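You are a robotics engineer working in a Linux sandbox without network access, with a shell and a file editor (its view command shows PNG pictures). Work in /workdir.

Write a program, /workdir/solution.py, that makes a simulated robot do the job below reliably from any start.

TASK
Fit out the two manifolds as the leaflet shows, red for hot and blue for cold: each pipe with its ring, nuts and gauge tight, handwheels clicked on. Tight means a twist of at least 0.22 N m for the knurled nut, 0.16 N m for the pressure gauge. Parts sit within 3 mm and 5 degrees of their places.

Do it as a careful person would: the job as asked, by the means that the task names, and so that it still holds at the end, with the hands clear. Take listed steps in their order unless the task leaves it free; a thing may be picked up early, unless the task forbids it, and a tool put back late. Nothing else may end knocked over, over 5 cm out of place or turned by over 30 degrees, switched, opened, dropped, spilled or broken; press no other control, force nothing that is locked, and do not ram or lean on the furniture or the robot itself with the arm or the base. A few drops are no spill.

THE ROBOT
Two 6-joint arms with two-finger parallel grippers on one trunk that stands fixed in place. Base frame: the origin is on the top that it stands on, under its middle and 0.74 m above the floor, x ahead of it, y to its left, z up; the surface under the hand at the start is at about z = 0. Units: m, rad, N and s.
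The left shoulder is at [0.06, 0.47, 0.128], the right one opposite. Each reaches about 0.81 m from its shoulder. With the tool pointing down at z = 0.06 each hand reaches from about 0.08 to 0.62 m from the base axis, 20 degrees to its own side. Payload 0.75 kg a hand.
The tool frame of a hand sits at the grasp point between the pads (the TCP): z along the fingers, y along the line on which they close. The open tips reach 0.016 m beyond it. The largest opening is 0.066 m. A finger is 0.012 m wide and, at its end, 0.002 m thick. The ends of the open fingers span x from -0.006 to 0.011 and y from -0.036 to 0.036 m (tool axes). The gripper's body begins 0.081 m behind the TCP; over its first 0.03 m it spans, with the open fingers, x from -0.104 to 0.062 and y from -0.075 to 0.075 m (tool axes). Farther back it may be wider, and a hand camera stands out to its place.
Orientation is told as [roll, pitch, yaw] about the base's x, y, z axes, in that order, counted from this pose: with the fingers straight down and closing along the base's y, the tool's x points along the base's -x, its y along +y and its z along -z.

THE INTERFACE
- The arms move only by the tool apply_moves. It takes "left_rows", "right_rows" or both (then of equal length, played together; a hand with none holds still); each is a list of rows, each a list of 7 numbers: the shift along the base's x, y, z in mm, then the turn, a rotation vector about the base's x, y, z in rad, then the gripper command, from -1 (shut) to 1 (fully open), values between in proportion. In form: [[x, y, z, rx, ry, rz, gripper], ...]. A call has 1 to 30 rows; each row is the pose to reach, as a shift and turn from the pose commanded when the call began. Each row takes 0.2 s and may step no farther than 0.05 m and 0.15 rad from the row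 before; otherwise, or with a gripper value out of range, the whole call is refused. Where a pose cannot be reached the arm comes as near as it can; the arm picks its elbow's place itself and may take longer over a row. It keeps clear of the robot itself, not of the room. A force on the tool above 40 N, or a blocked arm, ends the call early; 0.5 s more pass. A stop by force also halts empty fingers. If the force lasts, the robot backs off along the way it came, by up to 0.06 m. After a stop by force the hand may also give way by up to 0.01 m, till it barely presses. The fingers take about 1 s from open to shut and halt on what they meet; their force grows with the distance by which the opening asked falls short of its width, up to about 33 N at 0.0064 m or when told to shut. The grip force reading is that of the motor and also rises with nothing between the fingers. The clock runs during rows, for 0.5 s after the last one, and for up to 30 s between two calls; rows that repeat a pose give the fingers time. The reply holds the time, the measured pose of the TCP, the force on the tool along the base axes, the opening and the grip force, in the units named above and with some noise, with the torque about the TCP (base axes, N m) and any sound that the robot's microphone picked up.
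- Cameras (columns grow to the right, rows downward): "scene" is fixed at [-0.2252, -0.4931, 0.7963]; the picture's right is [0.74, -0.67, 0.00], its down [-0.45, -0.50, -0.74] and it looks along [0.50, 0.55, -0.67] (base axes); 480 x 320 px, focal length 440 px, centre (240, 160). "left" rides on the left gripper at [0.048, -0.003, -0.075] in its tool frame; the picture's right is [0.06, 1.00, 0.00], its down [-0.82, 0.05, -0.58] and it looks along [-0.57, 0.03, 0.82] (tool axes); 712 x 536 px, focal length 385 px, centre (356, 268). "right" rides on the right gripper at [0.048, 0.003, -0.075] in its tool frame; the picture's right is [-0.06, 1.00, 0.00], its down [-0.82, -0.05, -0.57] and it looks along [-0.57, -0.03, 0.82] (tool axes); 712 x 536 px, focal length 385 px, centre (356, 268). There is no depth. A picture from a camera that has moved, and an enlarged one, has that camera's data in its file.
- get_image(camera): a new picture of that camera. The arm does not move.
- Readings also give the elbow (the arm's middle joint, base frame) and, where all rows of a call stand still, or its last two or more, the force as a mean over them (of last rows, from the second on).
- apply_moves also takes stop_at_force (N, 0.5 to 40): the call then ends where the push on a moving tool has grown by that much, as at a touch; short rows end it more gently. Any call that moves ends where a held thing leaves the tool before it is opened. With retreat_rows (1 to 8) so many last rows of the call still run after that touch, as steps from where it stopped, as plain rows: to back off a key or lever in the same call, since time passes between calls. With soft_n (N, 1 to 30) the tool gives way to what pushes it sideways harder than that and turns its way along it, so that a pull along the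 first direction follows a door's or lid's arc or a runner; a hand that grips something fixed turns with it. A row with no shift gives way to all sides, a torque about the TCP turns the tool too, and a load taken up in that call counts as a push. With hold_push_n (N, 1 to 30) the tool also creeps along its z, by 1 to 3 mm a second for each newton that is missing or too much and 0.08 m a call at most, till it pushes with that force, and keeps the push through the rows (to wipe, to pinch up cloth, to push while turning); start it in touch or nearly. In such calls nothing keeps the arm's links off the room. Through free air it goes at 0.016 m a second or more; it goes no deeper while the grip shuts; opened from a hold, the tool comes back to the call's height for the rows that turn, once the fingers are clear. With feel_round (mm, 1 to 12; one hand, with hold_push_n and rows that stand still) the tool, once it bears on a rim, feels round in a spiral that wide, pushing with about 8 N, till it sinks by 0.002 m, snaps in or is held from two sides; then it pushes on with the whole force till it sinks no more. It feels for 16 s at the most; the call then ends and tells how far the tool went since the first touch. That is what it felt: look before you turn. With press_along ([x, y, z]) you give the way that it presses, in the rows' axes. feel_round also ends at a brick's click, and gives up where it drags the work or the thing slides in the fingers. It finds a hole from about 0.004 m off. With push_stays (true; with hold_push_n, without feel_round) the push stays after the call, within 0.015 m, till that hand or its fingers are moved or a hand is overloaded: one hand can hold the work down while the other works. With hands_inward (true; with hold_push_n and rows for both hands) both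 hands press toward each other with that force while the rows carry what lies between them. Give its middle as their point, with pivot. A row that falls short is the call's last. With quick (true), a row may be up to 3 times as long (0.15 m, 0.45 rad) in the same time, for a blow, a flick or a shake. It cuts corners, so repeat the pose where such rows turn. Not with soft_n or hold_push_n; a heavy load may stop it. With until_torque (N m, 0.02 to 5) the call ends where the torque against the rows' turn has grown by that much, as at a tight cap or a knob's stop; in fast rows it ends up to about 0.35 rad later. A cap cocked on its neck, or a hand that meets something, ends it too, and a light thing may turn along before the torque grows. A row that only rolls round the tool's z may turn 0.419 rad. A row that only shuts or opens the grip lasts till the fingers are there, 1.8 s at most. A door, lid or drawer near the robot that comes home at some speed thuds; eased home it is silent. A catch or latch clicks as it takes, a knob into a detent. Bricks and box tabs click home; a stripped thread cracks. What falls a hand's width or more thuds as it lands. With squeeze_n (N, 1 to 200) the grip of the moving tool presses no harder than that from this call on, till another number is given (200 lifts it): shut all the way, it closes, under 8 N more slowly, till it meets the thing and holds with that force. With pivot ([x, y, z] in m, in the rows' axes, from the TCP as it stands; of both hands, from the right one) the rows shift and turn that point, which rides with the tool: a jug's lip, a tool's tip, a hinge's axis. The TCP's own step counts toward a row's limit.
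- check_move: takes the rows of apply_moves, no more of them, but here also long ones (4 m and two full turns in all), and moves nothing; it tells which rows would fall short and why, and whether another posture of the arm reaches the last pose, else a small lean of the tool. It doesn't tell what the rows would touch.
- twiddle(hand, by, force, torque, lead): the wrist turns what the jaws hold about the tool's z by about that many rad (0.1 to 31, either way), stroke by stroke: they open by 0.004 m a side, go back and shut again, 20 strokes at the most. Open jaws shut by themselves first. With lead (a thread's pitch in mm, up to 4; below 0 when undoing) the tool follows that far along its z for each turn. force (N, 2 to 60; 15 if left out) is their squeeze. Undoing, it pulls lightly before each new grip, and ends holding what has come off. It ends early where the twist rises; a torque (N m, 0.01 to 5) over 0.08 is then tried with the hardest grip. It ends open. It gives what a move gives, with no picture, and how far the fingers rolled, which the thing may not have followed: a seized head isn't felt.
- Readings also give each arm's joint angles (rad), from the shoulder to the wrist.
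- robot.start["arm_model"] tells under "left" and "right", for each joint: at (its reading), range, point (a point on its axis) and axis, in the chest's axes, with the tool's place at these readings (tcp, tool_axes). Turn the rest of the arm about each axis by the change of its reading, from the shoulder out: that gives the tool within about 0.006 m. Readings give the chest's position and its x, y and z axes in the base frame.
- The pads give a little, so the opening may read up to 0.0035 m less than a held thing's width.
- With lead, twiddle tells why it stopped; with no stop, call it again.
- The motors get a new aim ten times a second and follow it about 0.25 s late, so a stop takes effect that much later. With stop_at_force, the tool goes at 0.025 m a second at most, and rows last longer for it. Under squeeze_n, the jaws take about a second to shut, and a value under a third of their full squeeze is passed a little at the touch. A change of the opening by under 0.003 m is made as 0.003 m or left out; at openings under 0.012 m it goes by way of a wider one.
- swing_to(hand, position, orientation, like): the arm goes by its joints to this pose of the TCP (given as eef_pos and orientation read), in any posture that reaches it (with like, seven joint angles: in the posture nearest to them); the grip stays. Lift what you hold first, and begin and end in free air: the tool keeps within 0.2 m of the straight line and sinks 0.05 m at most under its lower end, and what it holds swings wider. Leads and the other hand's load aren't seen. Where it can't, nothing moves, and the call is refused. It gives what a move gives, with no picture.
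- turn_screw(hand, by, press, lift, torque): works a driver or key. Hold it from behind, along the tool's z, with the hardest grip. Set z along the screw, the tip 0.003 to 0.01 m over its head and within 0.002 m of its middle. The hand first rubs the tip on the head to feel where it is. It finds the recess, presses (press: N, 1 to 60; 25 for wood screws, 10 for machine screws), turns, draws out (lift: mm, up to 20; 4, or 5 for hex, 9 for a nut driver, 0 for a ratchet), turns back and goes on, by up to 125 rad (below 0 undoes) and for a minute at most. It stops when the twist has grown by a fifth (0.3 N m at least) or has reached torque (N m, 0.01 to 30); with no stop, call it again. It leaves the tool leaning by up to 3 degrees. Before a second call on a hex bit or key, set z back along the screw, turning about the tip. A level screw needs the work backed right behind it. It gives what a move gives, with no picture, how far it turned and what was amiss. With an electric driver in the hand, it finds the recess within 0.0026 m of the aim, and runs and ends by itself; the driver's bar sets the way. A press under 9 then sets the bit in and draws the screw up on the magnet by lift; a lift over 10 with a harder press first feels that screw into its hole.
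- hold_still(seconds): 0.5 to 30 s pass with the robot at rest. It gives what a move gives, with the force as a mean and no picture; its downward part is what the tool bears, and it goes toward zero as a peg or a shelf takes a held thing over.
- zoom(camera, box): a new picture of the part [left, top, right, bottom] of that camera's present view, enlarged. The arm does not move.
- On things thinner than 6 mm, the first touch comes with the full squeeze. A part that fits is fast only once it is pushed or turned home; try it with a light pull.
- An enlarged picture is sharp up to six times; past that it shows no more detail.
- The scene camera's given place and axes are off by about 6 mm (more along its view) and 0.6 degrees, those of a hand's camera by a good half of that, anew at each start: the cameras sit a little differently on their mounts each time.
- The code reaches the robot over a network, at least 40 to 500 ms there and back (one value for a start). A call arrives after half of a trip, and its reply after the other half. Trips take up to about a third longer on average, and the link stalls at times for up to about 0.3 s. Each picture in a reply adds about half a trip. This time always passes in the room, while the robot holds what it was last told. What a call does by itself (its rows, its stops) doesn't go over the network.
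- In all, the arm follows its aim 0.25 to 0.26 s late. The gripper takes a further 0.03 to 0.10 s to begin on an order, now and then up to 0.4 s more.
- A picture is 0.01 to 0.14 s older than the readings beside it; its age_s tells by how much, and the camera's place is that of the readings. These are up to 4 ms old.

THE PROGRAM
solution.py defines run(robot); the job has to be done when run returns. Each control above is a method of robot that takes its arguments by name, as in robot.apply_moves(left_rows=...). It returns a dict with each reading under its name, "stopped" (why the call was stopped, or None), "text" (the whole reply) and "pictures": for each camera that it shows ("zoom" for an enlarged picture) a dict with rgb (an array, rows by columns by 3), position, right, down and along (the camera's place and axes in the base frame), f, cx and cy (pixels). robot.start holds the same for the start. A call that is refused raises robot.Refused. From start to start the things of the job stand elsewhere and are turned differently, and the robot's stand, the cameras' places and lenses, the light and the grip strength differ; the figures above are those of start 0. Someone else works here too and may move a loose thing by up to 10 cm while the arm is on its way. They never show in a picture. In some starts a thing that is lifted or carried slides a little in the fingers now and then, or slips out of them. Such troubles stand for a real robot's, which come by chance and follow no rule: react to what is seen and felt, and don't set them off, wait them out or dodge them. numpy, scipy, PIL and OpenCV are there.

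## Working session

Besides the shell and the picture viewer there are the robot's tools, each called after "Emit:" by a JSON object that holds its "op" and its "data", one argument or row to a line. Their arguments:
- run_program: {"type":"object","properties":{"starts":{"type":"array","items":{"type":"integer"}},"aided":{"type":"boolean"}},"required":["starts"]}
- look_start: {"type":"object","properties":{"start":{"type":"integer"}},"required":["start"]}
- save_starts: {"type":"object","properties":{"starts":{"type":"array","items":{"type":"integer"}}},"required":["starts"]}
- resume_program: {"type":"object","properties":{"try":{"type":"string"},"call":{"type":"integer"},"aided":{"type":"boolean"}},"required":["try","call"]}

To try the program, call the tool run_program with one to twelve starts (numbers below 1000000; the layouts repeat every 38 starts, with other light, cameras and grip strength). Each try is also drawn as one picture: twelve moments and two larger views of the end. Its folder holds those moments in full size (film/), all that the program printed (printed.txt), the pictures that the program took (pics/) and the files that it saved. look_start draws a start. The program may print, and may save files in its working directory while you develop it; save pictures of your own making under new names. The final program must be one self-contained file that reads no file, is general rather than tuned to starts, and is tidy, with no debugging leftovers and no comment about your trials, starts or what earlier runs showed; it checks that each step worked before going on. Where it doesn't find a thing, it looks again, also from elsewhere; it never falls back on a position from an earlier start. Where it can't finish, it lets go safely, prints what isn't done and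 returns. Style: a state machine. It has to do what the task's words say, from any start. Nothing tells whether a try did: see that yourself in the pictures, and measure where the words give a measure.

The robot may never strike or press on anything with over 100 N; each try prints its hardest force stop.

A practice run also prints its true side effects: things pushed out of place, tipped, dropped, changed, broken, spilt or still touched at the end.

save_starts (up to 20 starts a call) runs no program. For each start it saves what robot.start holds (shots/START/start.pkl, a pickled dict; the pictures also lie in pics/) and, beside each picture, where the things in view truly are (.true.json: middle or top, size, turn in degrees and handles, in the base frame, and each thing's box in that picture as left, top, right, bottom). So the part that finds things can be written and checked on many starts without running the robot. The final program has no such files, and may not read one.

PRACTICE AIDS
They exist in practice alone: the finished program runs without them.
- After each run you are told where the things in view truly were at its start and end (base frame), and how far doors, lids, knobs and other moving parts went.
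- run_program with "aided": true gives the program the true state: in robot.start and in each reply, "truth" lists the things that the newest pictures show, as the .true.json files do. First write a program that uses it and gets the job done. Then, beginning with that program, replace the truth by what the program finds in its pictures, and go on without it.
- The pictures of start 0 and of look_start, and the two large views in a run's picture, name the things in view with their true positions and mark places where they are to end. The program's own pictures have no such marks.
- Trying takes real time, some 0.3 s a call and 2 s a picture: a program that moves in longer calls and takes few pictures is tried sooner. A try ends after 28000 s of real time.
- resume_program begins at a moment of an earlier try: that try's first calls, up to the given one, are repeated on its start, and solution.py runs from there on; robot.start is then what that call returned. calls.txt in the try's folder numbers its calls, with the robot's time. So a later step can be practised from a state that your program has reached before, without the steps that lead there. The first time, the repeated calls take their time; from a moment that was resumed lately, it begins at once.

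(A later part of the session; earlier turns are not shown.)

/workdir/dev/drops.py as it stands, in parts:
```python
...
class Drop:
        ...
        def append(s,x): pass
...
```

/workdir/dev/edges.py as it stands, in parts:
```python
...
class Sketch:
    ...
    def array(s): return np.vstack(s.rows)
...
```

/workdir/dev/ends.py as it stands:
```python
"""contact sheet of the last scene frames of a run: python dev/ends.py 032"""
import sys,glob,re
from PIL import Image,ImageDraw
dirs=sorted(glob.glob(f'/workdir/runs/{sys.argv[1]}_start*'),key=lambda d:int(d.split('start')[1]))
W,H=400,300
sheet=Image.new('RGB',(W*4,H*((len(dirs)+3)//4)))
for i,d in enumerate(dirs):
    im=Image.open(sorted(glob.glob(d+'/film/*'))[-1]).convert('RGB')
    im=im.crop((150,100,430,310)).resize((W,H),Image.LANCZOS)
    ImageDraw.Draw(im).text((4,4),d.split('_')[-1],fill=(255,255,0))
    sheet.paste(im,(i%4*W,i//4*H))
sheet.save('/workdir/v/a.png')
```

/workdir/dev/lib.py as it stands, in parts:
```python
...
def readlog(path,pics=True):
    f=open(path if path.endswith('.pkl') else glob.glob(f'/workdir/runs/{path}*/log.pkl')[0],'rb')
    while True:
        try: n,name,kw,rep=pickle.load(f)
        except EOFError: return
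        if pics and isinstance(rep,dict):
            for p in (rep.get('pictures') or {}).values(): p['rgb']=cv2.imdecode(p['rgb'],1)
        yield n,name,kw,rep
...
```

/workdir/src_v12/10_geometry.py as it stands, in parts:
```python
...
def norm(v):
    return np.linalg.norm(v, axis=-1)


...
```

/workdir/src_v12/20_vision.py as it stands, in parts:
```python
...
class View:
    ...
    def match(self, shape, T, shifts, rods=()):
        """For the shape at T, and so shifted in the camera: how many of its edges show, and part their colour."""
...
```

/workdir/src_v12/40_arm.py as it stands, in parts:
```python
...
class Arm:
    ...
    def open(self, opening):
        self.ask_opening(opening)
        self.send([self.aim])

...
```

View /workdir/v/a.png

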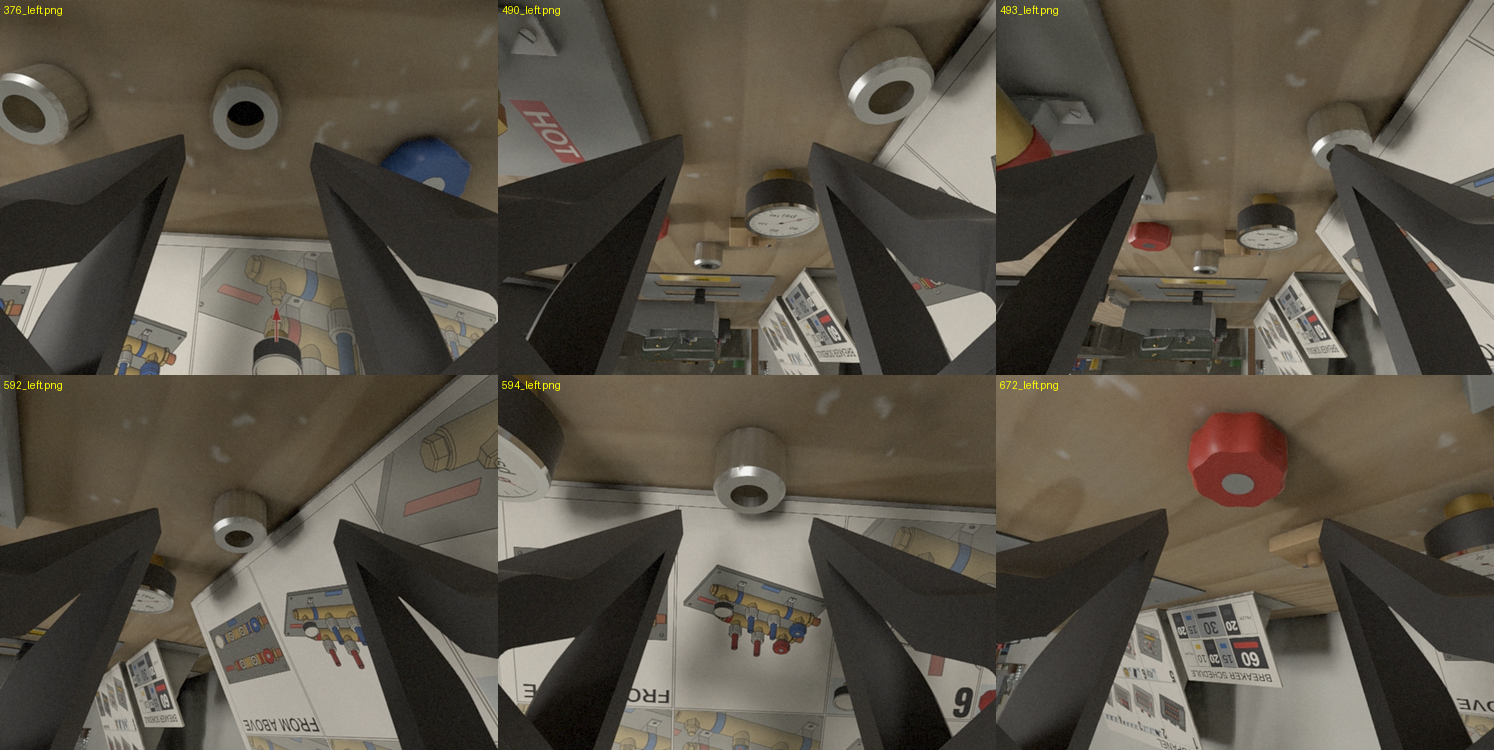

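```bash
cd /workdir; cat dev/calls.py; cat dev/solution_dev.py; sed -n 1,200p dev/drive.py | head -120; ls runs | sed 's/_start.*//' | uniq -c | tail -22 | tr '\n' ' '
```

```text
from lib import *
run=sys.argv[1];lo,hi=(int(sys.argv[2]),int(sys.argv[3])) if len(sys.argv)>3 else (0,9999);only='stops' in sys.argv
for n,name,kw,r in readlog(run,False):
    if not lo<=n<=hi or name=='start': continue
    if isinstance(r,str): print(n,name,'REFUSED',r[:200]);continue
    side='right' if 'right_rows' in kw or kw.get('hand')=='right' or kw.get('camera')=='right' else 'left'
    if name in('get_image','zoom'):
        if not only: print(n,name)
        continue
    t=' / '.join(l for l in r['text'].split('\n') if not l.startswith(('left_','right_','chest','time','left joints','right joints','hardest','stops so')))
    if only and not t: continue
    rows=kw.get(side+'_rows');o={k:v for k,v in kw.items() if 'rows' not in k}
    print(n,name[:5],side[0],len(rows) if rows else '',np.round(rows[-1],1) if rows else '',o or '',np.array(r[side+'_eef_pos'])*1000,'F',r[side+'_wrist_force'],'w',r[side+'_grip_width'],'t',r['time'],t[:400])
import sys,os;sys.path.insert(0,'/workdir/dev')
def run(robot):
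    n=int(os.getcwd().split('start')[-1])
    if 200<=n<300:
        import drops;drops.tumble(robot,n,drops.NUT if n%3==0 else drops.GAUGE)
    else:
        from drive import drive;drive(robot)
"""Dev driver: runs the Job with a log, a trace file (with truth, if aided) and saved states."""
import lib
from lib import *
import traceback,gzip,resource
NAME={'pipe':'pipe stub','ring':'copper ring','nut':'knurled nut','handwheel':'valve handwheel','gauge':'pressure gauge'}
SHARED={id(o):f's{i}' for i,o in enumerate(list(SEATS)+[RING,NUT,GAUGE,*PIPES.values(),*WHEELS.values()])}
UNSHARED={f's{i}':o for i,o in enumerate(list(SEATS)+[RING,NUT,GAUGE,*PIPES.values(),*WHEELS.values()])}
def f1(v,k=1000): return '['+' '.join('%.1f'%(x*k) for x in np.ravel(v))+']'
class Tr:
    f=None;job=None;robot=None;Y=None
    @classmethod
    def say(c,*a):
        if c.f: print(*a,file=c.f,flush=True)
    @classmethod
    def W(c):
        """true base frame -> my frame"""
        return c.job.calibration.plate@pose(at=(-.315,.225-c.Y,0))
    @classmethod
    def truth(c,kind,at):
        tr=getattr(c.robot,'truth',None) or []
        if c.Y is None or not tr: return ''
        ts=[(carry(c.W(),t['centre'])-at,t) for t in tr if t['name']==NAME[kind.name.split()[-1]]]
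        if not ts: return 'T:none'
        d,t=min(ts,key=lambda x:norm(x[0]));return f"T-me {f1(d)} tilt {t['tilt']}"
class P(pickle.Pickler):
    def persistent_id(s,o):
        if isinstance(o,(Logged,Replay)): return 'robot'
        if id(o) in SHARED: return SHARED[id(o)]
        if o is Tr.job.table.cells: return 'cells'
        if o is Tr.job.scout.shown: return 'shown'
def savejob(job,state):
    os.makedirs('states',exist_ok=True);views=job.scout.views
    if state not in ('search',): job.scout.views=[]
    smp=[a.camera.sample for a in job.arms]
    for a in job.arms: a.camera.sample=None
    with gzip.open(f'states/{job.robot.n:04d}_{state}.pkl','wb',1) as f: P(f).dump((job,Tr.Y))
    job.scout.views=views
    for a,s in zip(job.arms,smp): a.camera.sample=s
UPGRADE={"job.arms":{"clicks":0},"job.table.loose":{"inspected":False}}
def loadjob(run,n,robot):
    path=sorted(glob.glob(f"/workdir/runs/{run}/states/{n:04d}_{os.environ.get(chr(83),chr(42))}.pkl"),key=os.path.getmtime)[-1]
    class U(pickle.Unpickler):
        def persistent_load(s,i):
            if i=='robot': return robot
            if i=='cells': return grid(*(Table.CORNER[k]+Table.CELL*np.arange(Table.SIZE[k]) for k in (0,1)),[0])
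            return UNSHARED.get(i)
    job,Tr.Y=U(gzip.open(path)).load()
    start=pickle.load(open(f'/workdir/runs/{run}/first.pkl','rb'))
    for a in job.arms:
        v=View(start['pictures'][a.side]);a.camera.mask_fingers(v,.066);a.camera.sample=v
    for k,v in UPGRADE.items():
        for o in eval(k): [o.__dict__.setdefault(a,b) for a,b in v.items()]
    job.scout.shown=Scout(job.table,job.arms).shown;Tr.job=job;job.first=start
    return job,path.split('/')[-1][5:-4]
STATES='wake find_plate survey search choose inspect approach grasp carry set_down aim insert release screw tighten press check done let_go skip finish'.split()
def wrapstate(name):
    fn=getattr(Job,name)
    def w(s):
        r=s.robot;t0=time.process_time()
        if Tr.Y is None:
            ys=[t['centre'][1] for t in getattr(r,'truth',None) or [] if t['name']=='pipe stub' and abs(t['centre'][2]-.044)<.002]
            if ys: Tr.Y=min((.315,.365,.415,.465),key=lambda y:abs(y-np.median(ys)))
        if Tr.f and name in ('choose','search','carry','screw','press') and isinstance(r,Logged): savejob(s,name)
        Tr.say(f"{r.n} t{r.last['time']:.0f} {name.upper()} {s.arm.side[0]} {s.seats[0].name if s.seats and name=='choose' else ''}")
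        try: nxt=fn(s)
        except Halt as e: Tr.say(f'   !! HALT {r.n} {e}');Tr.events.append(f'{r.n}:{name}:{str(e)[-28:] if len(str(e))<40 else str(e)[28:70]}');raise
        except r.Refused as e: Tr.say(f'   !! REFUSED {r.n} {e}');Tr.events.append(f'{r.n}:{name}:REFUSED {str(e)[:80]}');raise
        Tr.cpu[name]=Tr.cpu.get(name,0)+time.process_time()-t0
        a=s.arm
        if name=='search':
            for p in s.table.loose: 
                if not hasattr(p,'told'): p.told=1;Tr.say(f'   found {p.kind.name} {f1(p.at)} lean {lean(p.axis):.1f} s {p.score:.2f}')
        if name=='choose' and nxt==s.approach: Tr.say(f'   {a.side} {f1(s.part.at)} tilt {tilt(s.goal):.2f} q {f1(a.backward(s.goal),1)} crowd {Terrain(s.table,but=s.part).crowding(a,s.goal,finger_points(s.part.kind.opening)):.1f}')
        if name=='inspect': Tr.say(f'   inspected {s.part.kind.name} {f1(s.part.at)} lean {lean(s.part.axis)*57.3:.0f} az {np.arctan2(*s.part.axis[1::-1])*57.3:.0f} s {s.part.score:.2f} {Tr.truth(s.part.kind,s.part.at)}')
        if name=='grasp' and s.hold is None: Tr.say(f'   MISSED w {a.opening}')
        elif name=='grasp': Tr.say(f'   miss {f1(gap(s.goal,a.tool())[:3])} w {a.opening} hold {f1(s.hold[:3,3])}')
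        if name=='aim' and nxt==s.insert: Tr.say(f'   entry {f1(s.entry-s.on_seat(s.seat.meets))} slack {f1(a.slack[:3])} tilt {tilt(s.goal):.2f} q5 {a.q[5]:.1f}')
        if name=='insert': Tr.say(f'   foot {f1(carry(a.tool(),s.held_point(0))-s.on_seat(s.seat.lands))} F {a.push}')
        if nxt and (nxt.__name__ in ('search','skip') and name not in('survey','search') or nxt.__name__ in('set_down','carry','inspect') and name!='grasp'): Tr.events.append(f'{r.n}:{name}>{nxt.__name__}')
        return nxt
    w.__name__=name;setattr(Job,name,w)
Tr.events=[];Tr.cpu={}
for _n in STATES: wrapstate(_n)
_ex=Table.examine
def examine(s,view,part,*a,**k):
    p=_ex(s,view,part,*a,**k)
    if sys._getframe(1).f_code.co_name!='<genexpr>': Tr.say(f'   examine {Tr.robot.n} {part.kind.name} s {p.score:.2f} moved {f1(p.at-part.at)} {Tr.truth(p.kind,p.at)}')
    return p
Table.examine=examine
_rh=Job.refit_hold
def refit_hold(s,view):
    b=s.hold;Tr.fits=[];ok=_rh(s,view);g=gap(b,s.hold)
    Tr.say(f"   hold {Tr.robot.n} share {max(f.share for f in Tr.fits):.2f} shift {f1(s.hold[:3,3]-b[:3,3])} turn {norm(g[3:5])*57.3:.1f} {Tr.truth(s.part.kind,(s.arm.tool()@s.hold)[:3,3])}");return ok
Job.refit_hold=refit_hold
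_fit=View.fit;Tr.fits=[]
def fit(s,*a,**k):
    f=_fit(s,*a,**k);Tr.fits=Tr.fits[-20:]+[f];return f
View.fit=fit
_si=Calibration.sight
def sight(s,view,*a):
    ok=_si(s,view,*a);f=Tr.fits[-1]
    if Tr.f and not ok and f.found>40: Tr.say(f'   nosight {Tr.robot.n} {f.found} {f.share:.2f}')
    return ok
Calibration.sight=sight
_roll=Arm.roll
def roll(s,angle,*a,**k):
    r=_roll(s,angle,*a,**k)
    if k: Tr.say(f'   stroke to {s.q[5]:.2f} w {s.opening} off {f1(s.tool()[:3,3]-Tr.job.on_seat(0))}')
    elif s.grip<-.9: Tr.f and print(f' {s.twist:.2f}',end='',file=Tr.f)
    return r
Arm.roll=roll
def drive(robot,resume=None,until=None):
    robot=Logged(robot,resume[1] if resume else 0);Tr.robot=robot;Tr.f=open('trace.txt','w')
    try:
        if resume: job,state=loadjob(*resume[:2],robot);state=resume[2] if len(resume)>2 else state;first=job.__dict__.pop('first')
        else: job=Tr.job=Job(robot);state='wake';first=robot.start
        pickle.dump({'pictures':{k:first['pictures'][k] for k in('left','right')}},open('first.pkl','wb'))
        if until: job.seats=job.seats[:until] if isinstance(until,int) else [s for s in job.seats if until(s)]
        job.run(getattr(job,state))
    except Exception as e: print("CRASH",repr(e)[:200]);Tr.say(traceback.format_exc())
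      1 020      12 021       2 022       1 023      10 024       1 025       1 026       2 027       2 028       6 029       1 030      10 031      10 032      12 033      10 036      10 037      10 038      10 039      10 040      12 041       5 042      12 043 
```

```bash
cd /workdir/dev; cat > stretch.py <<'E'
from lib import *
rows=[]
for d in sorted(glob.glob('/workdir/runs/03[13679]_start*'))+sorted(glob.glob('/workdir/runs/042_start*')):
    run=d.split('/')[-1]
    try: log=list(readlog(run,False))
    except Exception as e: continue
    for n,name,kw,r in log:
        if isinstance(r,str) or name!='apply_moves': continue
        side='right' if 'right_rows' in kw else 'left'
        q=r[side+'_joint angles'];F=np.array(r[side+'_wrist_force']);p=r[side+'_eef_pos']
        sh=np.array([.06,.47 if side=='left' else -.47])
        rows.append((q[3],norm(F),p[2],norm(np.array(p[:2])-sh),F[2],'40 N' in (r['stopped'] or ''),run,n,r[side+'_grip_width']))
pickle.dump(rows,open('/workdir/v/stretch.pkl','wb'))
a=np.array([r[:6] for r in rows],float)
for lo,hi in zip([0,.5,.6,.7,.8,.9,1.,1.2,1.5,2],[.5,.6,.7,.8,.9,1.,1.2,1.5,2,3.2]):
    for nm,m in (('low',a[:,2]<.04),('high',a[:,2]>.04)):
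        s=(a[:,0]>=lo)&(a[:,0]<hi)&m
        if s.sum(): print(lo,hi,nm,s.sum(),'F pct50/90/99/max',np.percentile(a[s,1],[50,90,99,100]).round(0),'stops',a[s,5].sum())
E
timeout 550 python stretch.py
```

```text
0 0.5 high 6 F pct50/90/99/max [26. 30. 31. 31.] stops 0.0
0.5 0.6 high 36 F pct50/90/99/max [14. 33. 36. 37.] stops 0.0
0.6 0.7 low 45 F pct50/90/99/max [18. 34. 36. 37.] stops 0.0
0.6 0.7 high 157 F pct50/90/99/max [19. 30. 34. 36.] stops 0.0
0.7 0.8 low 107 F pct50/90/99/max [14. 30. 35. 36.] stops 0.0
0.7 0.8 high 167 F pct50/90/99/max [17. 30. 34. 39.] stops 1.0
0.8 0.9 low 222 F pct50/90/99/max [13. 27. 33. 33.] stops 0.0
0.8 0.9 high 432 F pct50/90/99/max [14. 28. 33. 36.] stops 0.0
0.9 1.0 low 252 F pct50/90/99/max [10. 25. 30. 34.] stops 0.0
0.9 1.0 high 1149 F pct50/90/99/max [13. 27. 31. 34.] stops 0.0
1.0 1.2 low 562 F pct50/90/99/max [ 8. 19. 25. 28.] stops 0.0
1.0 1.2 high 2842 F pct50/90/99/max [10. 21. 27. 30.] stops 0.0
1.2 1.5 low 357 F pct50/90/99/max [ 6. 12. 20. 22.] stops 0.0
1.2 1.5 high 7410 F pct50/90/99/max [ 8. 19. 24. 29.] stops 1.0
1.5 2 low 630 F pct50/90/99/max [ 6. 10. 15. 20.] stops 0.0
1.5 2 high 11246 F pct50/90/99/max [ 6. 14. 24. 31.] stops 1.0
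2 3.2 low 1063 F pct50/90/99/max [ 6. 12. 24. 26.] stops 0.0
2 3.2 high 2803 F pct50/90/99/max [ 6. 13. 30. 40.] stops 0.0
```

```bash
cd /workdir; grep -h "^   \(left\|right\) \[" runs/03[13679]_start*/trace.txt runs/042_start*/trace.txt 2>/dev/null | python -c "
import sys,re,numpy as np
R=[]
for l in sys.stdin:
    m=re.match(r'\s+(\w+) \[(.*?)\] tilt ([\d.]+) q \[(.*?)\]',l)
    R.append((m[1],np.array(m[2].split(),float),float(m[3]),float(m[4].split()[2])))
q=np.array([r[3] for r in R]);print(len(R),[(v,int((q==v).sum())) for v in np.unique(q)[:8]])
for r in R:
    if r[3]<.85: print(r[0],r[1].round(),r[2],r[3],end=' | ')
"; cat dev/chooseat.py
```

```text
985 [(np.float64(0.6), 4), (np.float64(0.7), 27), (np.float64(0.8), 31), (np.float64(0.9), 62), (np.float64(1.0), 56), (np.float64(1.1), 53), (np.float64(1.2), 30), (np.float64(1.3), 31)]
left [ 249. -208.   12.] 0.6 0.7 | left [343. -71.  12.] 0.2 0.8 | left [492.  55.  12.] 0.2 0.8 | left [ 389. -176.   10.] 0.8 0.8 | left [ 254. -199.   10.] 0.6 0.7 | left [469. -35.  19.] 0.4 0.8 | left [483. -43.  12.] 0.4 0.6 | right [577. -78.  12.] 0.4 0.8 | left [ 377. -151.   12.] 0.6 0.7 | left [ 184. -168.   10.] 0.4 0.7 | left [ 184. -161.   11.] 0.4 0.8 | left [452. -36.  19.] 0.4 0.8 | left [ 294. -223.   19.] 0.8 0.7 | left [502.  -4.  12.] 0.4 0.8 | left [  67. -213.   12.] 0.6 0.7 | left [460.  68.  10.] 0.0 0.8 | left [ 376. -151.   10.] 0.6 0.7 | left [495. -74.  19.] 0.6 0.7 | left [ 380. -152.   12.] 0.6 0.7 | left [482. -90.  12.] 0.6 0.7 | left [ 405. -119.   10.] 0.6 0.7 | left [ 307. -128.   12.] 0.4 0.8 | left [475. -30.  10.] 0.4 0.6 | left [ 288. -140.   10.] 0.4 0.7 | left [362. -67.  10.] 0.2 0.7 | left [486. -40.  12.] 0.4 0.6 | right [578. -78.  12.] 0.4 0.8 | left [360. -66.  12.] 0.2 0.7 | left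 [ 135. -218.   12.] 0.6 0.8 | left [327. -80.  12.] 0.2 0.8 | left [ 281. -155.   12.] 0.4 0.7 | left [436.  88.  12.] 0.2 0.8 | left [ 208. -116.   19.] 0.2 0.8 | left [ 293. -222.   19.] 0.8 0.7 | left [ 292. -223.   19.] 0.8 0.7 | left [501.  -6.  12.] 0.4 0.8 | left [343. -70.  12.] 0.2 0.8 | left [416. -88.  12.] 0.4 0.7 | left [ 379. -154.   12.] 0.6 0.7 | left [482. -92.  12.] 0.6 0.6 | left [360. -65.  12.] 0.2 0.7 | left [ 134. -217.   12.] 0.6 0.8 | left [ 293. -222.   19.] 0.8 0.7 | left [342. -71.  12.] 0.2 0.8 | left [415. -88.  12.] 0.4 0.7 | left [460.  67.  10.] 0.0 0.8 | left [ 434. -113.   12.] 0.6 0.8 | left [ 407. -120.   12.] 0.6 0.8 | left [ 406. -122.   12.] 0.6 0.8 | left [487.  55.   4.] 0.2 0.8 | left [488.  58.   5.] 0.2 0.8 | left [360. -65.  12.] 0.2 0.8 | left [ 134. -218.   12.] 0.6 0.8 | left [ 419. -107.   12.] 0.6 0.8 | left [ 409. -128.   12.] 0.6 0.7 | left [ 371. -156.   12.] 0.6 0.7 | left [ 177. -171.   10.] 0.4 0.8 | left [  67. -212.   12.] 0.6 0.7 | left [  67. -211.   13.] 0.6 0.7 | left [461.  68.  10.] 0.0 0.8 | left [ 433. -113.   12.] 0.6 0.7 | right [600. -44.  10.] 0.6 0.8 | """chooseat.py RUN n.. : what choose would do now in a saved state"""
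from drive import *
class R: n=0;last={'time':0}
for n in sys.argv[2:]:
    job,st=loadjob(sys.argv[1],int(n),R);job.use=lambda a:setattr(job,'arm',a);Tr.robot=R;Tr.f=None
    f=job.fetching
    def g(parts):
        t=time.process_time();c,p=f(parts);print('   fetching',parts[0].kind.name,round(c,1),p and (p[1].side,f1(p[0].at),round(tilt(p[2]),2)),'cpu %.1f'%(time.process_time()-t));return c,p
    job.fetching=g
    nxt=job.choose();print(n,job.seat.name,'->',nxt.__name__,job.part and job.part.kind.name)
```

```bash
cd /workdir; cmp solution.py fallback_v12.py
```

```text
(no output)
```

Emit:
{"op": "run_program", "data": {
  "starts": [338,339,340,341,342,343,344,345,346,347,348,349]
}}

```text
start 338: the program ran to its end; ended at 1105 s after 550 calls; force stops 0; side effects: none; picture: runs/044_start338/film.png
truly, at the start (base frame, m): pipe stub middle [0.265, 0.415, 0.044], turned -90.0 degrees; copper ring middle [0.558, 0.441, 0.005], turned -105.0 degrees; pipe stub middle [0.385, 0.415, 0.044], turned -90.0 degrees; copper ring middle [0.459, 0.257, 0.005], turned 151.0 degrees; pipe stub middle [0.445, 0.415, 0.044], turned -90.0 degrees; copper ring middle [0.184, 0.469, 0.005], turned 8.0 degrees; pipe stub middle [0.325, 0.415, 0.044], turned -90.0 degrees; knurled nut middle [0.464, 0.145, 0.013], turned 78.0 degrees; knurled nut middle [0.161, -0.127, 0.013], turned -43.0 degrees; knurled nut middle [0.124, 0.101, 0.013], turned -93.0 degrees; knurled nut middle [0.502, -0.187, 0.013], turned -17.0 degrees; valve handwheel middle [0.376, -0.042, 0.01], turned -115.0 degrees; valve handwheel middle [0.297, -0.158, 0.01], turned -149.0 degrees; pressure gauge middle [0.519, 0.244, 0.019], turned 180.0 degrees; cable entry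 middle [0.225, -0.31, 0.017], turned -90.0 degrees; subpanel cover middle [0.403, -0.36, 0.016], turned -180.0 degrees
truly, at the end (base frame, m): pipe stub middle [0.361, 0.22, 0.1], turned -135.0 degrees; pipe stub middle [0.361, 0.155, 0.1], turned -120.0 degrees; pipe stub middle [0.269, 0.155, 0.1], turned -134.0 degrees; pipe stub middle [0.269, 0.22, 0.1], turned -135.0 degrees; knurled nut middle [0.269, 0.155, 0.082], turned 147.0 degrees; knurled nut middle [0.361, 0.22, 0.082], turned -81.0 degrees; knurled nut middle [0.361, 0.155, 0.082], turned -41.0 degrees; knurled nut middle [0.269, 0.22, 0.082], turned -68.0 degrees; valve handwheel middle [0.361, 0.29, 0.09], turned -100.0 degrees; valve handwheel middle [0.269, 0.29, 0.09], turned -134.0 degrees; pressure gauge middle [0.269, 0.075, 0.087], turned -147.0 degrees; subpanel cover middle [0.403, -0.36, 0.016], turned -180.0 degrees; cable entry middle [0.225, -0.24, 0.017], turned -90.0 degrees; breaker schedule card middle [0.622, -0.305, 0.059], turned -90.0 degrees; leaflet middle [0.654, -0.63, 0.133], turned -90.0 degrees

start 339: the program ran to its end; ended at 965 s after 584 calls; force stops 0; side effects: none; picture: runs/044_start339/film.png
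truly, at the start (base frame, m): pipe stub middle [0.265, 0.365, 0.044], turned -90.0 degrees; copper ring middle [0.302, 0.456, 0.005], turned 46.0 degrees; pipe stub middle [0.385, 0.365, 0.044], turned -90.0 degrees; copper ring middle [0.501, 0.214, 0.005], turned 95.0 degrees; pipe stub middle [0.445, 0.365, 0.044], turned -90.0 degrees; copper ring middle [0.101, 0.302, 0.005], turned 163.0 degrees; pipe stub middle [0.325, 0.365, 0.044], turned -90.0 degrees; copper ring middle [0.175, 0.227, 0.005], turned -145.0 degrees; knurled nut middle [0.281, -0.139, 0.013], turned 111.0 degrees; knurled nut middle [0.367, -0.095, 0.013], turned -95.0 degrees; knurled nut middle [0.367, -0.197, 0.013], turned 23.0 degrees; knurled nut middle [0.131, 0.059, 0.013], turned 134.0 degrees; valve handwheel middle [0.486, 0.11, 0.01], turned 78.0 degrees; valve handwheel middle [0.147, -0.079, 0.01], turned -9.0 degrees; pressure gauge middle [0.182, -0.189, 0.019], turned -74.0 degrees; subpanel cover middle [0.403, -0.41, 0.016], turned -180.0 degrees
truly, at the end (base frame, m): pipe stub middle [0.361, 0.105, 0.1], turned -105.0 degrees; pipe stub middle [0.361, 0.17, 0.1], turned -138.0 degrees; pipe stub middle [0.269, 0.105, 0.1], turned -135.0 degrees; pipe stub middle [0.269, 0.17, 0.1], turned -130.0 degrees; knurled nut middle [0.361, 0.17, 0.082], turned 95.0 degrees; knurled nut middle [0.269, 0.105, 0.082], turned -14.0 degrees; knurled nut middle [0.269, 0.17, 0.082], turned 106.0 degrees; knurled nut middle [0.361, 0.105, 0.082], turned 98.0 degrees; valve handwheel middle [0.361, 0.24, 0.09], turned 109.0 degrees; valve handwheel middle [0.269, 0.24, 0.09], turned -39.0 degrees; pressure gauge middle [0.269, 0.025, 0.087], turned 10.0 degrees; subpanel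 cover middle [0.403, -0.41, 0.016], turned -180.0 degrees; breaker schedule card middle [0.622, -0.355, 0.059], turned -90.0 degrees; leaflet middle [0.654, -0.68, 0.133], turned -90.0 degrees

start 340: the program ran to its end; ended at 1197 s after 667 calls; force stops 0; side effects: none; picture: runs/044_start340/film.png
truly, at the start (base frame, m): pipe stub middle [0.265, 0.315, 0.044], turned -90.0 degrees; copper ring middle [0.209, 0.398, 0.005], turned -125.0 degrees; pipe stub middle [0.385, 0.315, 0.044], turned -90.0 degrees; copper ring middle [0.458, 0.03, 0.005], turned -65.0 degrees; pipe stub middle [0.445, 0.315, 0.044], turned -90.0 degrees; copper ring middle [0.176, 0.166, 0.005], turned 98.0 degrees; pipe stub middle [0.325, 0.315, 0.044], turned -90.0 degrees; copper ring middle [0.507, 0.14, 0.005], turned -146.0 degrees; knurled nut middle [0.051, -0.093, 0.013], turned 80.0 degrees; knurled nut middle [0.476, -0.025, 0.013], turned -156.0 degrees; knurled nut middle [0.314, -0.163, 0.013], turned -8.0 degrees; knurled nut middle [0.192, -0.244, 0.013], turned -72.0 degrees; valve handwheel middle [0.384, -0.23, 0.01], turned 20.0 degrees; valve handwheel middle [0.397, -0.145, 0.01], turned 54.0 degrees; pressure gauge middle [0.292, -0.136, 0.031], turned -153.0 degrees; cable entry middle [0.225, -0.34, 0.017], turned -90.0 degrees
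truly, at the end (base frame, m): pipe stub middle [0.361, 0.055, 0.1], turned -135.0 degrees; pipe stub middle [0.361, 0.12, 0.1], turned -120.0 degrees; pipe stub middle [0.269, 0.055, 0.1], turned -135.0 degrees; pipe stub middle [0.269, 0.119, 0.1], turned -121.0 degrees; knurled nut middle [0.269, 0.055, 0.082], turned -138.0 degrees; knurled nut middle [0.361, 0.12, 0.082], turned 138.0 degrees; knurled nut middle [0.269, 0.12, 0.082], turned -45.0 degrees; knurled nut middle [0.361, 0.055, 0.082], turned 100.0 degrees; valve handwheel middle [0.361, 0.19, 0.09], turned 83.0 degrees; valve handwheel middle [0.269, 0.19, 0.09], turned 58.0 degrees; pressure gauge middle [0.269, -0.025, 0.087], turned -75.0 degrees; subpanel cover middle [0.403, -0.46, 0.016], turned -180.0 degrees; breaker schedule card middle [0.622, -0.405, 0.059], turned -90.0 degrees

start 341: the program ran to its end; ended at 1400 s after 715 calls; force stops 0; side effects: none; picture: runs/044_start341/film.png
truly, at the start (base frame, m): pipe stub middle [0.265, 0.315, 0.044], turned -90.0 degrees; copper ring middle [0.584, 0.35, 0.005], turned -141.0 degrees; pipe stub middle [0.385, 0.315, 0.044], turned -90.0 degrees; copper ring middle [0.36, 0.42, 0.005], turned -170.0 degrees; pipe stub middle [0.445, 0.315, 0.044], turned -90.0 degrees; copper ring middle [0.238, 0.462, 0.005], turned -164.0 degrees; pipe stub middle [0.325, 0.315, 0.044], turned -90.0 degrees; copper ring middle [0.446, 0.196, 0.005], turned -21.0 degrees; knurled nut middle [0.465, -0.017, 0.013], turned -106.0 degrees; knurled nut middle [0.278, -0.225, 0.013], turned -21.0 degrees; knurled nut middle [0.332, -0.156, 0.013], turned 22.0 degrees; knurled nut middle [0.506, 0.134, 0.013], turned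 -15.0 degrees; valve handwheel middle [0.16, -0.248, 0.01], turned -11.0 degrees; valve handwheel middle [0.417, -0.191, 0.01], turned -95.0 degrees; pressure gauge middle [0.207, -0.117, 0.019], turned -45.0 degrees; cable entry middle [0.225, -0.41, 0.017], turned -90.0 degrees
truly, at the end (base frame, m): pipe stub middle [0.361, 0.055, 0.1], turned -121.0 degrees; pipe stub middle [0.361, 0.12, 0.1], turned -125.0 degrees; pipe stub middle [0.269, 0.055, 0.1], turned -133.0 degrees; pipe stub middle [0.269, 0.12, 0.1], turned -121.0 degrees; knurled nut middle [0.361, 0.12, 0.082], turned -172.0 degrees; knurled nut middle [0.269, 0.12, 0.082], turned 34.0 degrees; knurled nut middle [0.269, 0.055, 0.082], turned 104.0 degrees; knurled nut middle [0.361, 0.055, 0.082], turned -144.0 degrees; valve handwheel middle [0.361, 0.19, 0.09], turned 52.0 degrees; valve handwheel middle [0.269, 0.19, 0.09], turned -143.0 degrees; pressure gauge middle [0.269, -0.025, 0.087], turned 110.0 degrees; cable entry middle [0.225, -0.41, 0.017], turned -90.0 degrees; subpanel cover middle [0.403, -0.46, 0.016], turned -180.0 degrees; cable entry middle [0.225, -0.34, 0.017], turned -90.0 degrees; breaker schedule card middle [0.622, -0.405, 0.059], turned -90.0 degrees

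start 342: the program ran to its end; ended at 1355 s after 727 calls; force stops 0; side effects: none; picture: runs/044_start342/film.png
truly, at the start (base frame, m): pipe stub middle [0.265, 0.315, 0.044], turned -90.0 degrees; copper ring middle [0.214, 0.367, 0.005], turned -176.0 degrees; pipe stub middle [0.385, 0.315, 0.044], turned -90.0 degrees; copper ring middle [0.262, 0.271, 0.005], turned -174.0 degrees; pipe stub middle [0.445, 0.315, 0.044], turned -90.0 degrees; copper ring middle [0.099, 0.284, 0.005], turned 104.0 degrees; pipe stub middle [0.325, 0.315, 0.044], turned -90.0 degrees; copper ring middle [0.499, 0.126, 0.005], turned -166.0 degrees; knurled nut middle [0.114, -0.122, 0.013], turned -5.0 degrees; knurled nut middle [0.409, -0.127, 0.013], turned -133.0 degrees; knurled nut middle [0.167, -0.053, 0.013], turned -20.0 degrees; knurled nut middle [0.494, -0.293, 0.013], turned 101.0 degrees; valve handwheel middle [0.143, 0.104, 0.01], turned 97.0 degrees; valve handwheel middle [0.451, 0.021, 0.01], turned -101.0 degrees; pressure gauge middle [0.312, -0.114, 0.019], turned 99.0 degrees; subpanel cover middle [0.403, -0.46, 0.016], turned -180.0 degrees
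truly, at the end (base frame, m): pipe stub middle [0.361, 0.12, 0.1], turned -121.0 degrees; pipe stub middle [0.361, 0.055, 0.1], turned -133.0 degrees; pipe stub middle [0.269, 0.12, 0.1], turned -141.0 degrees; pipe stub middle [0.269, 0.055, 0.1], turned -122.0 degrees; knurled nut middle [0.361, 0.12, 0.082], turned 17.0 degrees; knurled nut middle [0.269, 0.055, 0.082], turned -50.0 degrees; knurled nut middle [0.361, 0.055, 0.082], turned 5.0 degrees; knurled nut middle [0.269, 0.12, 0.082], turned 104.0 degrees; valve handwheel middle [0.361, 0.19, 0.09], turned 127.0 degrees; valve handwheel middle [0.269, 0.19, 0.09], turned -56.0 degrees; pressure gauge middle [0.269, -0.025, 0.087], turned -169.0 degrees; cable entry middle [0.225, -0.41, 0.017], turned -90.0 degrees; subpanel cover middle [0.403, -0.46, 0.016], turned -180.0 degrees; cable entry middle [0.225, -0.34, 0.017], turned -90.0 degrees; neutral bar middle [0.225, -0.515, 0.012], turned 0.0 degrees; breaker schedule card middle [0.622, -0.405, 0.059], turned -90.0 degrees
Backing off from "tighten": it is not tight
Backing off from "tighten": it is not tight

start 343: the program ran to its end; ended at 1244 s after 693 calls; force stops 0; side effects: none; picture: runs/044_start343/film.png
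truly, at the start (base frame, m): pipe stub middle [0.265, 0.315, 0.044], turned -90.0 degrees; copper ring middle [0.529, 0.41, 0.005], turned -7.0 degrees; pipe stub middle [0.385, 0.315, 0.044], turned -90.0 degrees; copper ring middle [0.128, 0.16, 0.005], turned 109.0 degrees; pipe stub middle [0.445, 0.315, 0.044], turned -90.0 degrees; copper ring middle [0.445, 0.019, 0.005], turned 33.0 degrees; pipe stub middle [0.325, 0.315, 0.044], turned -90.0 degrees; copper ring middle [0.189, 0.328, 0.005], turned 54.0 degrees; knurled nut middle [0.126, 0.087, 0.013], turned 71.0 degrees; knurled nut middle [0.19, 0.125, 0.013], turned -175.0 degrees; knurled nut middle [0.2, -0.233, 0.013], turned 98.0 degrees; knurled nut middle [0.376, -0.155, 0.013], turned -47.0 degrees; valve handwheel middle [0.468, -0.099, 0.01], turned -125.0 degrees; valve handwheel middle [0.184, -0.168, 0.01], turned -104.0 degrees; pressure gauge middle [0.504, -0.028, 0.019], turned 6.0 degrees; subpanel cover middle [0.403, -0.46, 0.016], turned -180.0 degrees
truly, at the end (base frame, m): pipe stub middle [0.36, 0.055, 0.1], turned -120.0 degrees; pipe stub middle [0.361, 0.12, 0.1], turned -119.0 degrees; pipe stub middle [0.269, 0.12, 0.1], turned -133.0 degrees; pipe stub middle [0.269, 0.055, 0.1], turned -115.0 degrees; knurled nut middle [0.361, 0.055, 0.082], turned -174.0 degrees; knurled nut middle [0.361, 0.12, 0.082], turned 41.0 degrees; knurled nut middle [0.269, 0.12, 0.082], turned 93.0 degrees; knurled nut middle [0.269, 0.055, 0.082], turned 55.0 degrees; valve handwheel middle [0.361, 0.19, 0.09], turned -97.0 degrees; valve handwheel middle [0.269, 0.19, 0.09], turned -90.0 degrees; pressure gauge middle [0.269, -0.025, 0.087], turned 90.0 degrees; subpanel cover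 middle [0.403, -0.46, 0.016], turned -180.0 degrees; cable entry middle [0.225, -0.34, 0.017], turned -90.0 degrees; breaker schedule card middle [0.622, -0.405, 0.059], turned -90.0 degrees

start 344: the program ran to its end; ended at 1163 s after 678 calls; force stops 0; side effects: none; picture: runs/044_start344/film.png
truly, at the start (base frame, m): pipe stub middle [0.265, 0.415, 0.044], turned -90.0 degrees; copper ring middle [0.247, 0.501, 0.005], turned -136.0 degrees; pipe stub middle [0.385, 0.415, 0.044], turned -90.0 degrees; copper ring middle [0.477, 0.29, 0.005], turned 71.0 degrees; pipe stub middle [0.445, 0.415, 0.044], turned -90.0 degrees; pipe stub middle [0.325, 0.415, 0.044], turned -90.0 degrees; copper ring middle [0.507, 0.374, 0.005], turned 42.0 degrees; knurled nut middle [0.409, -0.103, 0.013], turned -6.0 degrees; knurled nut middle [0.293, -0.212, 0.013], turned 169.0 degrees; knurled nut middle [0.157, 0.139, 0.013], turned 88.0 degrees; valve handwheel middle [0.113, -0.008, 0.01], turned -122.0 degrees; valve handwheel middle [0.437, 0.158, 0.01], turned -161.0 degrees; pressure gauge middle [0.494, -0.135, 0.019], turned -63.0 degrees; neutral bar middle [0.225, -0.415, 0.012], turned 0.0 degrees; cable entry middle [0.225, -0.31, 0.017], turned -90.0 degrees; subpanel cover middle [0.403, -0.36, 0.016], turned -180.0 degrees
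truly, at the end (base frame, m): pipe stub middle [0.361, 0.22, 0.1], turned -133.0 degrees; pipe stub middle [0.361, 0.156, 0.1], turned -120.0 degrees; pipe stub middle [0.269, 0.155, 0.1], turned -138.0 degrees; pipe stub middle [0.269, 0.22, 0.1], turned -131.0 degrees; knurled nut middle [0.269, 0.155, 0.082], turned -11.0 degrees; knurled nut middle [0.269, 0.22, 0.082], turned 87.0 degrees; knurled nut middle [0.361, 0.155, 0.082], turned 142.0 degrees; knurled nut middle [0.361, 0.22, 0.082], turned -152.0 degrees; valve handwheel middle [0.361, 0.29, 0.09], turned -77.0 degrees; valve handwheel middle [0.269, 0.29, 0.09], turned -116.0 degrees; pressure gauge middle [0.269, 0.075, 0.087], turned 7.0 degrees; neutral bar middle [0.225, -0.415, 0.012], turned 0.0 degrees; subpanel cover middle [0.403, -0.36, 0.016], turned -180.0 degrees; cable entry middle [0.225, -0.31, 0.017], turned -90.0 degrees; cable entry middle [0.225, -0.24, 0.017], turned -90.0 degrees; breaker schedule card middle [0.622, -0.305, 0.059], turned -90.0 degrees
Backing off from "aim": the pipe does not show

start 345: the program ran to its end; ended at 1036 s after 618 calls; force stops 0; side effects: none; picture: runs/044_start345/film.png
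truly, at the start (base frame, m): pipe stub middle [0.265, 0.315, 0.044], turned -90.0 degrees; copper ring middle [0.493, 0.488, 0.005], turned -6.0 degrees; pipe stub middle [0.385, 0.315, 0.044], turned -90.0 degrees; copper ring middle [0.44, 0.143, 0.005], turned -88.0 degrees; pipe stub middle [0.445, 0.315, 0.044], turned -90.0 degrees; copper ring middle [0.234, 0.425, 0.005], turned 79.0 degrees; pipe stub middle [0.325, 0.315, 0.044], turned -90.0 degrees; copper ring middle [0.486, 0.03, 0.005], turned -68.0 degrees; knurled nut middle [0.257, -0.12, 0.013], turned 165.0 degrees; knurled nut middle [0.119, -0.149, 0.013], turned -10.0 degrees; knurled nut middle [0.479, -0.04, 0.013], turned 43.0 degrees; valve handwheel middle [0.124, 0.094, 0.01], turned 47.0 degrees; valve handwheel middle [0.161, -0.272, 0.01], turned 142.0 degrees; pressure gauge middle [0.332, -0.161, 0.019], turned -64.0 degrees; cable entry middle [0.225, -0.41, 0.017], turned -90.0 degrees; neutral bar middle [0.225, -0.515, 0.012], turned 0.0 degrees
truly, at the end (base frame, m): pipe stub middle [0.361, 0.055, 0.1], turned -134.0 degrees; pipe stub middle [0.361, 0.12, 0.1], turned -136.0 degrees; pipe stub middle [0.269, 0.12, 0.1], turned -134.0 degrees; pipe stub middle [0.269, 0.055, 0.1], turned -120.0 degrees; knurled nut middle [0.269, 0.055, 0.082], turned 128.0 degrees; knurled nut middle [0.361, 0.055, 0.082], turned 131.0 degrees; knurled nut middle [0.361, 0.12, 0.082], turned -141.0 degrees; knurled nut middle [0.269, 0.12, 0.082], turned 20.0 degrees; valve handwheel middle [0.361, 0.19, 0.09], turned 48.0 degrees; valve handwheel middle [0.269, 0.19, 0.09], turned -161.0 degrees; pressure gauge middle [0.269, -0.025, 0.087], turned 29.0 degrees; cable entry middle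 [0.225, -0.41, 0.017], turned -90.0 degrees; subpanel cover middle [0.403, -0.46, 0.016], turned -180.0 degrees; neutral bar middle [0.225, -0.515, 0.012], turned 0.0 degrees; breaker schedule card middle [0.622, -0.405, 0.059], turned -90.0 degrees

start 346: the program ran to its end; ended at 1044 s after 593 calls; force stops 0; side effects: none; picture: runs/044_start346/film.png
truly, at the start (base frame, m): pipe stub middle [0.265, 0.365, 0.044], turned -90.0 degrees; copper ring middle [0.562, 0.378, 0.005], turned -57.0 degrees; pipe stub middle [0.385, 0.365, 0.044], turned -90.0 degrees; copper ring middle [0.468, 0.264, 0.005], turned 153.0 degrees; pipe stub middle [0.445, 0.365, 0.044], turned -90.0 degrees; copper ring middle [0.229, 0.458, 0.005], turned 93.0 degrees; pipe stub middle [0.325, 0.365, 0.044], turned -90.0 degrees; copper ring middle [0.053, 0.193, 0.005], turned -73.0 degrees; knurled nut middle [0.456, 0.09, 0.013], turned -138.0 degrees; knurled nut middle [0.199, -0.164, 0.013], turned -19.0 degrees; knurled nut middle [0.455, -0.014, 0.013], turned 141.0 degrees; knurled nut middle [0.26, -0.062, 0.013], turned 145.0 degrees; valve handwheel middle [0.484, 0.161, 0.01], turned 138.0 degrees; valve handwheel middle [0.327, -0.109, 0.01], turned -12.0 degrees; pressure gauge middle [0.168, -0.092, 0.019], turned -123.0 degrees; subpanel cover middle [0.403, -0.41, 0.016], turned -180.0 degrees
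truly, at the end (base frame, m): pipe stub middle [0.361, 0.17, 0.1], turned -120.0 degrees; pipe stub middle [0.361, 0.105, 0.1], turned -120.0 degrees; pipe stub middle [0.269, 0.17, 0.1], turned -134.0 degrees; pipe stub middle [0.269, 0.105, 0.1], turned -136.0 degrees; knurled nut middle [0.361, 0.105, 0.082], turned -85.0 degrees; knurled nut middle [0.269, 0.105, 0.082], turned 19.0 degrees; knurled nut middle [0.269, 0.17, 0.082], turned 43.0 degrees; knurled nut middle [0.361, 0.17, 0.082], turned -70.0 degrees; valve handwheel middle [0.361, 0.24, 0.09], turned 168.0 degrees; valve handwheel middle [0.269, 0.24, 0.09], turned 3.0 degrees; pressure gauge middle [0.269, 0.025, 0.087], turned -30.0 degrees; subpanel cover middle [0.403, -0.41, 0.016], turned -180.0 degrees; cable entry middle [0.225, -0.29, 0.017], turned -90.0 degrees; breaker schedule card middle [0.622, -0.355, 0.059], turned -90.0 degrees; leaflet middle [0.654, -0.68, 0.133], turned -90.0 degrees

start 347: the program ran to its end; ended at 1042 s after 629 calls; force stops 0; side effects: none; picture: runs/044_start347/film.png
truly, at the start (base frame, m): pipe stub middle [0.265, 0.465, 0.044], turned -90.0 degrees; copper ring middle [0.612, 0.457, 0.005], turned 78.0 degrees; pipe stub middle [0.385, 0.465, 0.044], turned -90.0 degrees; copper ring middle [0.477, 0.343, 0.005], turned -64.0 degrees; pipe stub middle [0.445, 0.465, 0.044], turned -90.0 degrees; copper ring middle [0.309, 0.591, 0.005], turned 80.0 degrees; pipe stub middle [0.325, 0.465, 0.044], turned -90.0 degrees; copper ring middle [0.348, 0.637, 0.005], turned -135.0 degrees; knurled nut middle [0.288, 0.033, 0.013], turned -104.0 degrees; knurled nut middle [0.095, -0.035, 0.013], turned -66.0 degrees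; knurled nut middle [0.577, -0.082, 0.013], turned 0.0 degrees; knurled nut middle [0.142, 0.17, 0.013], turned 178.0 degrees; valve handwheel middle [0.065, 0.102, 0.01], turned -104.0 degrees; valve handwheel middle [0.287, -0.08, 0.01], turned -30.0 degrees; pressure gauge middle [0.433, -0.127, 0.019], turned 7.0 degrees; subpanel cover middle [0.403, -0.31, 0.016], turned -180.0 degrees
truly, at the end (base frame, m): pipe stub middle [0.361, 0.205, 0.1], turned -136.0 degrees; pipe stub middle [0.361, 0.27, 0.1], turned -151.0 degrees; pipe stub middle [0.269, 0.27, 0.1], turned -150.0 degrees; pipe stub middle [0.268, 0.205, 0.1], turned -135.0 degrees; knurled nut middle [0.361, 0.27, 0.082], turned -19.0 degrees; knurled nut middle [0.269, 0.205, 0.082], turned -148.0 degrees; knurled nut middle [0.269, 0.27, 0.082], turned 51.0 degrees; knurled nut middle [0.361, 0.205, 0.082], turned -39.0 degrees; valve handwheel middle [0.361, 0.34, 0.09], turned -134.0 degrees; valve handwheel middle [0.269, 0.34, 0.09], turned 0.0 degrees; pressure gauge middle [0.269, 0.125, 0.087], turned 74.0 degrees; subpanel cover middle [0.403, -0.31, 0.016], turned -180.0 degrees; cable entry middle [0.225, -0.26, 0.017], turned -90.0 degrees; cable entry middle [0.225, -0.19, 0.017], turned -90.0 degrees; leaflet middle [0.654, -0.58, 0.133], turned -90.0 degrees; breaker schedule card middle [0.622, -0.255, 0.059], turned -90.0 degrees

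start 348: the program ran to its end; ended at 1331 s after 674 calls; force stops 0; side effects: none; picture: runs/044_start348/film.png
truly, at the start (base frame, m): pipe stub middle [0.265, 0.365, 0.044], turned -90.0 degrees; copper ring middle [0.263, 0.429, 0.005], turned 30.0 degrees; pipe stub middle [0.385, 0.365, 0.044], turned -90.0 degrees; pipe stub middle [0.445, 0.365, 0.044], turned -90.0 degrees; copper ring middle [0.471, 0.473, 0.005], turned -94.0 degrees; pipe stub middle [0.325, 0.365, 0.044], turned -90.0 degrees; knurled nut middle [0.154, -0.236, 0.013], turned -163.0 degrees; knurled nut middle [0.308, -0.127, 0.013], turned -141.0 degrees; knurled nut middle [0.2, -0.009, 0.013], turned 23.0 degrees; knurled nut middle [0.47, -0.224, 0.013], turned 109.0 degrees; valve handwheel middle [0.166, -0.152, 0.01], turned 111.0 degrees; valve handwheel middle [0.475, -0.027, 0.01], turned 159.0 degrees; pressure gauge middle [0.465, 0.07, 0.019], turned -92.0 degrees; cable entry middle [0.225, -0.36, 0.017], turned -90.0 degrees; subpanel cover middle [0.403, -0.41, 0.016], turned -180.0 degrees; cable entry middle [0.225, -0.29, 0.017], turned -90.0 degrees
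truly, at the end (base frame, m): pipe stub middle [0.361, 0.105, 0.1], turned -105.0 degrees; pipe stub middle [0.361, 0.17, 0.1], turned -137.0 degrees; pipe stub middle [0.269, 0.105, 0.1], turned -126.0 degrees; pipe stub middle [0.269, 0.17, 0.1], turned -126.0 degrees; knurled nut middle [0.269, 0.105, 0.082], turned -145.0 degrees; knurled nut middle [0.361, 0.17, 0.082], turned 165.0 degrees; knurled nut middle [0.361, 0.105, 0.082], turned 16.0 degrees; knurled nut middle [0.269, 0.17, 0.082], turned -126.0 degrees; valve handwheel middle [0.361, 0.24, 0.09], turned 141.0 degrees; valve handwheel middle [0.269, 0.24, 0.09], turned 146.0 degrees; pressure gauge middle [0.269, 0.025, 0.087], turned 20.0 degrees; subpanel cover middle [0.403, -0.41, 0.016], turned -180.0 degrees; cable entry middle [0.225, -0.36, 0.017], turned -90.0 degrees; cable entry middle [0.225, -0.29, 0.017], turned -90.0 degrees; breaker schedule card middle [0.622, -0.355, 0.059], turned -90.0 degrees; leaflet middle [0.654, -0.68, 0.133], turned -90.0 degrees
Backing off from "grasp": something is in the way

start 349: the program ran to its end; ended at 1052 s after 604 calls; force stops 0; side effects: none; picture: runs/044_start349/film.png
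truly, at the start (base frame, m): pipe stub middle [0.265, 0.415, 0.044], turned -90.0 degrees; copper ring middle [0.338, 0.549, 0.005], turned 46.0 degrees; pipe stub middle [0.385, 0.415, 0.044], turned -90.0 degrees; copper ring middle [0.444, 0.619, 0.005], turned 18.0 degrees; pipe stub middle [0.445, 0.415, 0.044], turned -90.0 degrees; copper ring middle [0.435, 0.372, 0.005], turned -93.0 degrees; pipe stub middle [0.325, 0.415, 0.044], turned -90.0 degrees; knurled nut middle [0.185, -0.038, 0.013], turned 69.0 degrees; knurled nut middle [0.243, -0.172, 0.013], turned 142.0 degrees; knurled nut middle [0.144, 0.175, 0.013], turned 94.0 degrees; knurled nut middle [0.521, -0.175, 0.013], turned 175.0 degrees; valve handwheel middle [0.358, -0.19, 0.01], turned -4.0 degrees; valve handwheel middle [0.363, -0.07, 0.01], turned 88.0 degrees; pressure gauge middle [0.377, 0.017, 0.019], turned -57.0 degrees; neutral bar middle [0.225, -0.415, 0.012], turned 0.0 degrees; subpanel cover middle [0.403, -0.36, 0.016], turned -180.0 degrees
truly, at the end (base frame, m): pipe stub middle [0.361, 0.22, 0.1], turned -134.0 degrees; pipe stub middle [0.361, 0.155, 0.1], turned -120.0 degrees; pipe stub middle [0.269, 0.22, 0.1], turned -134.0 degrees; pipe stub middle [0.269, 0.155, 0.1], turned -136.0 degrees; knurled nut middle [0.361, 0.155, 0.082], turned 137.0 degrees; knurled nut middle [0.269, 0.155, 0.082], turned -134.0 degrees; knurled nut middle [0.361, 0.22, 0.082], turned 100.0 degrees; knurled nut middle [0.269, 0.22, 0.082], turned -14.0 degrees; valve handwheel middle [0.361, 0.29, 0.09], turned -3.0 degrees; valve handwheel middle [0.269, 0.29, 0.09], turned 118.0 degrees; pressure gauge middle [0.269, 0.075, 0.087], turned 39.0 degrees; neutral bar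 middle [0.225, -0.415, 0.012], turned 0.0 degrees; subpanel cover middle [0.403, -0.36, 0.016], turned -180.0 degrees; cable entry middle [0.225, -0.24, 0.017], turned -90.0 degrees; breaker schedule card middle [0.622, -0.305, 0.059], turned -90.0 degrees; leaflet middle [0.654, -0.63, 0.133], turned -90.0 degrees
```

```bash
cd /workdir; python dev/ends.py 044
```

```text
(no output)
```

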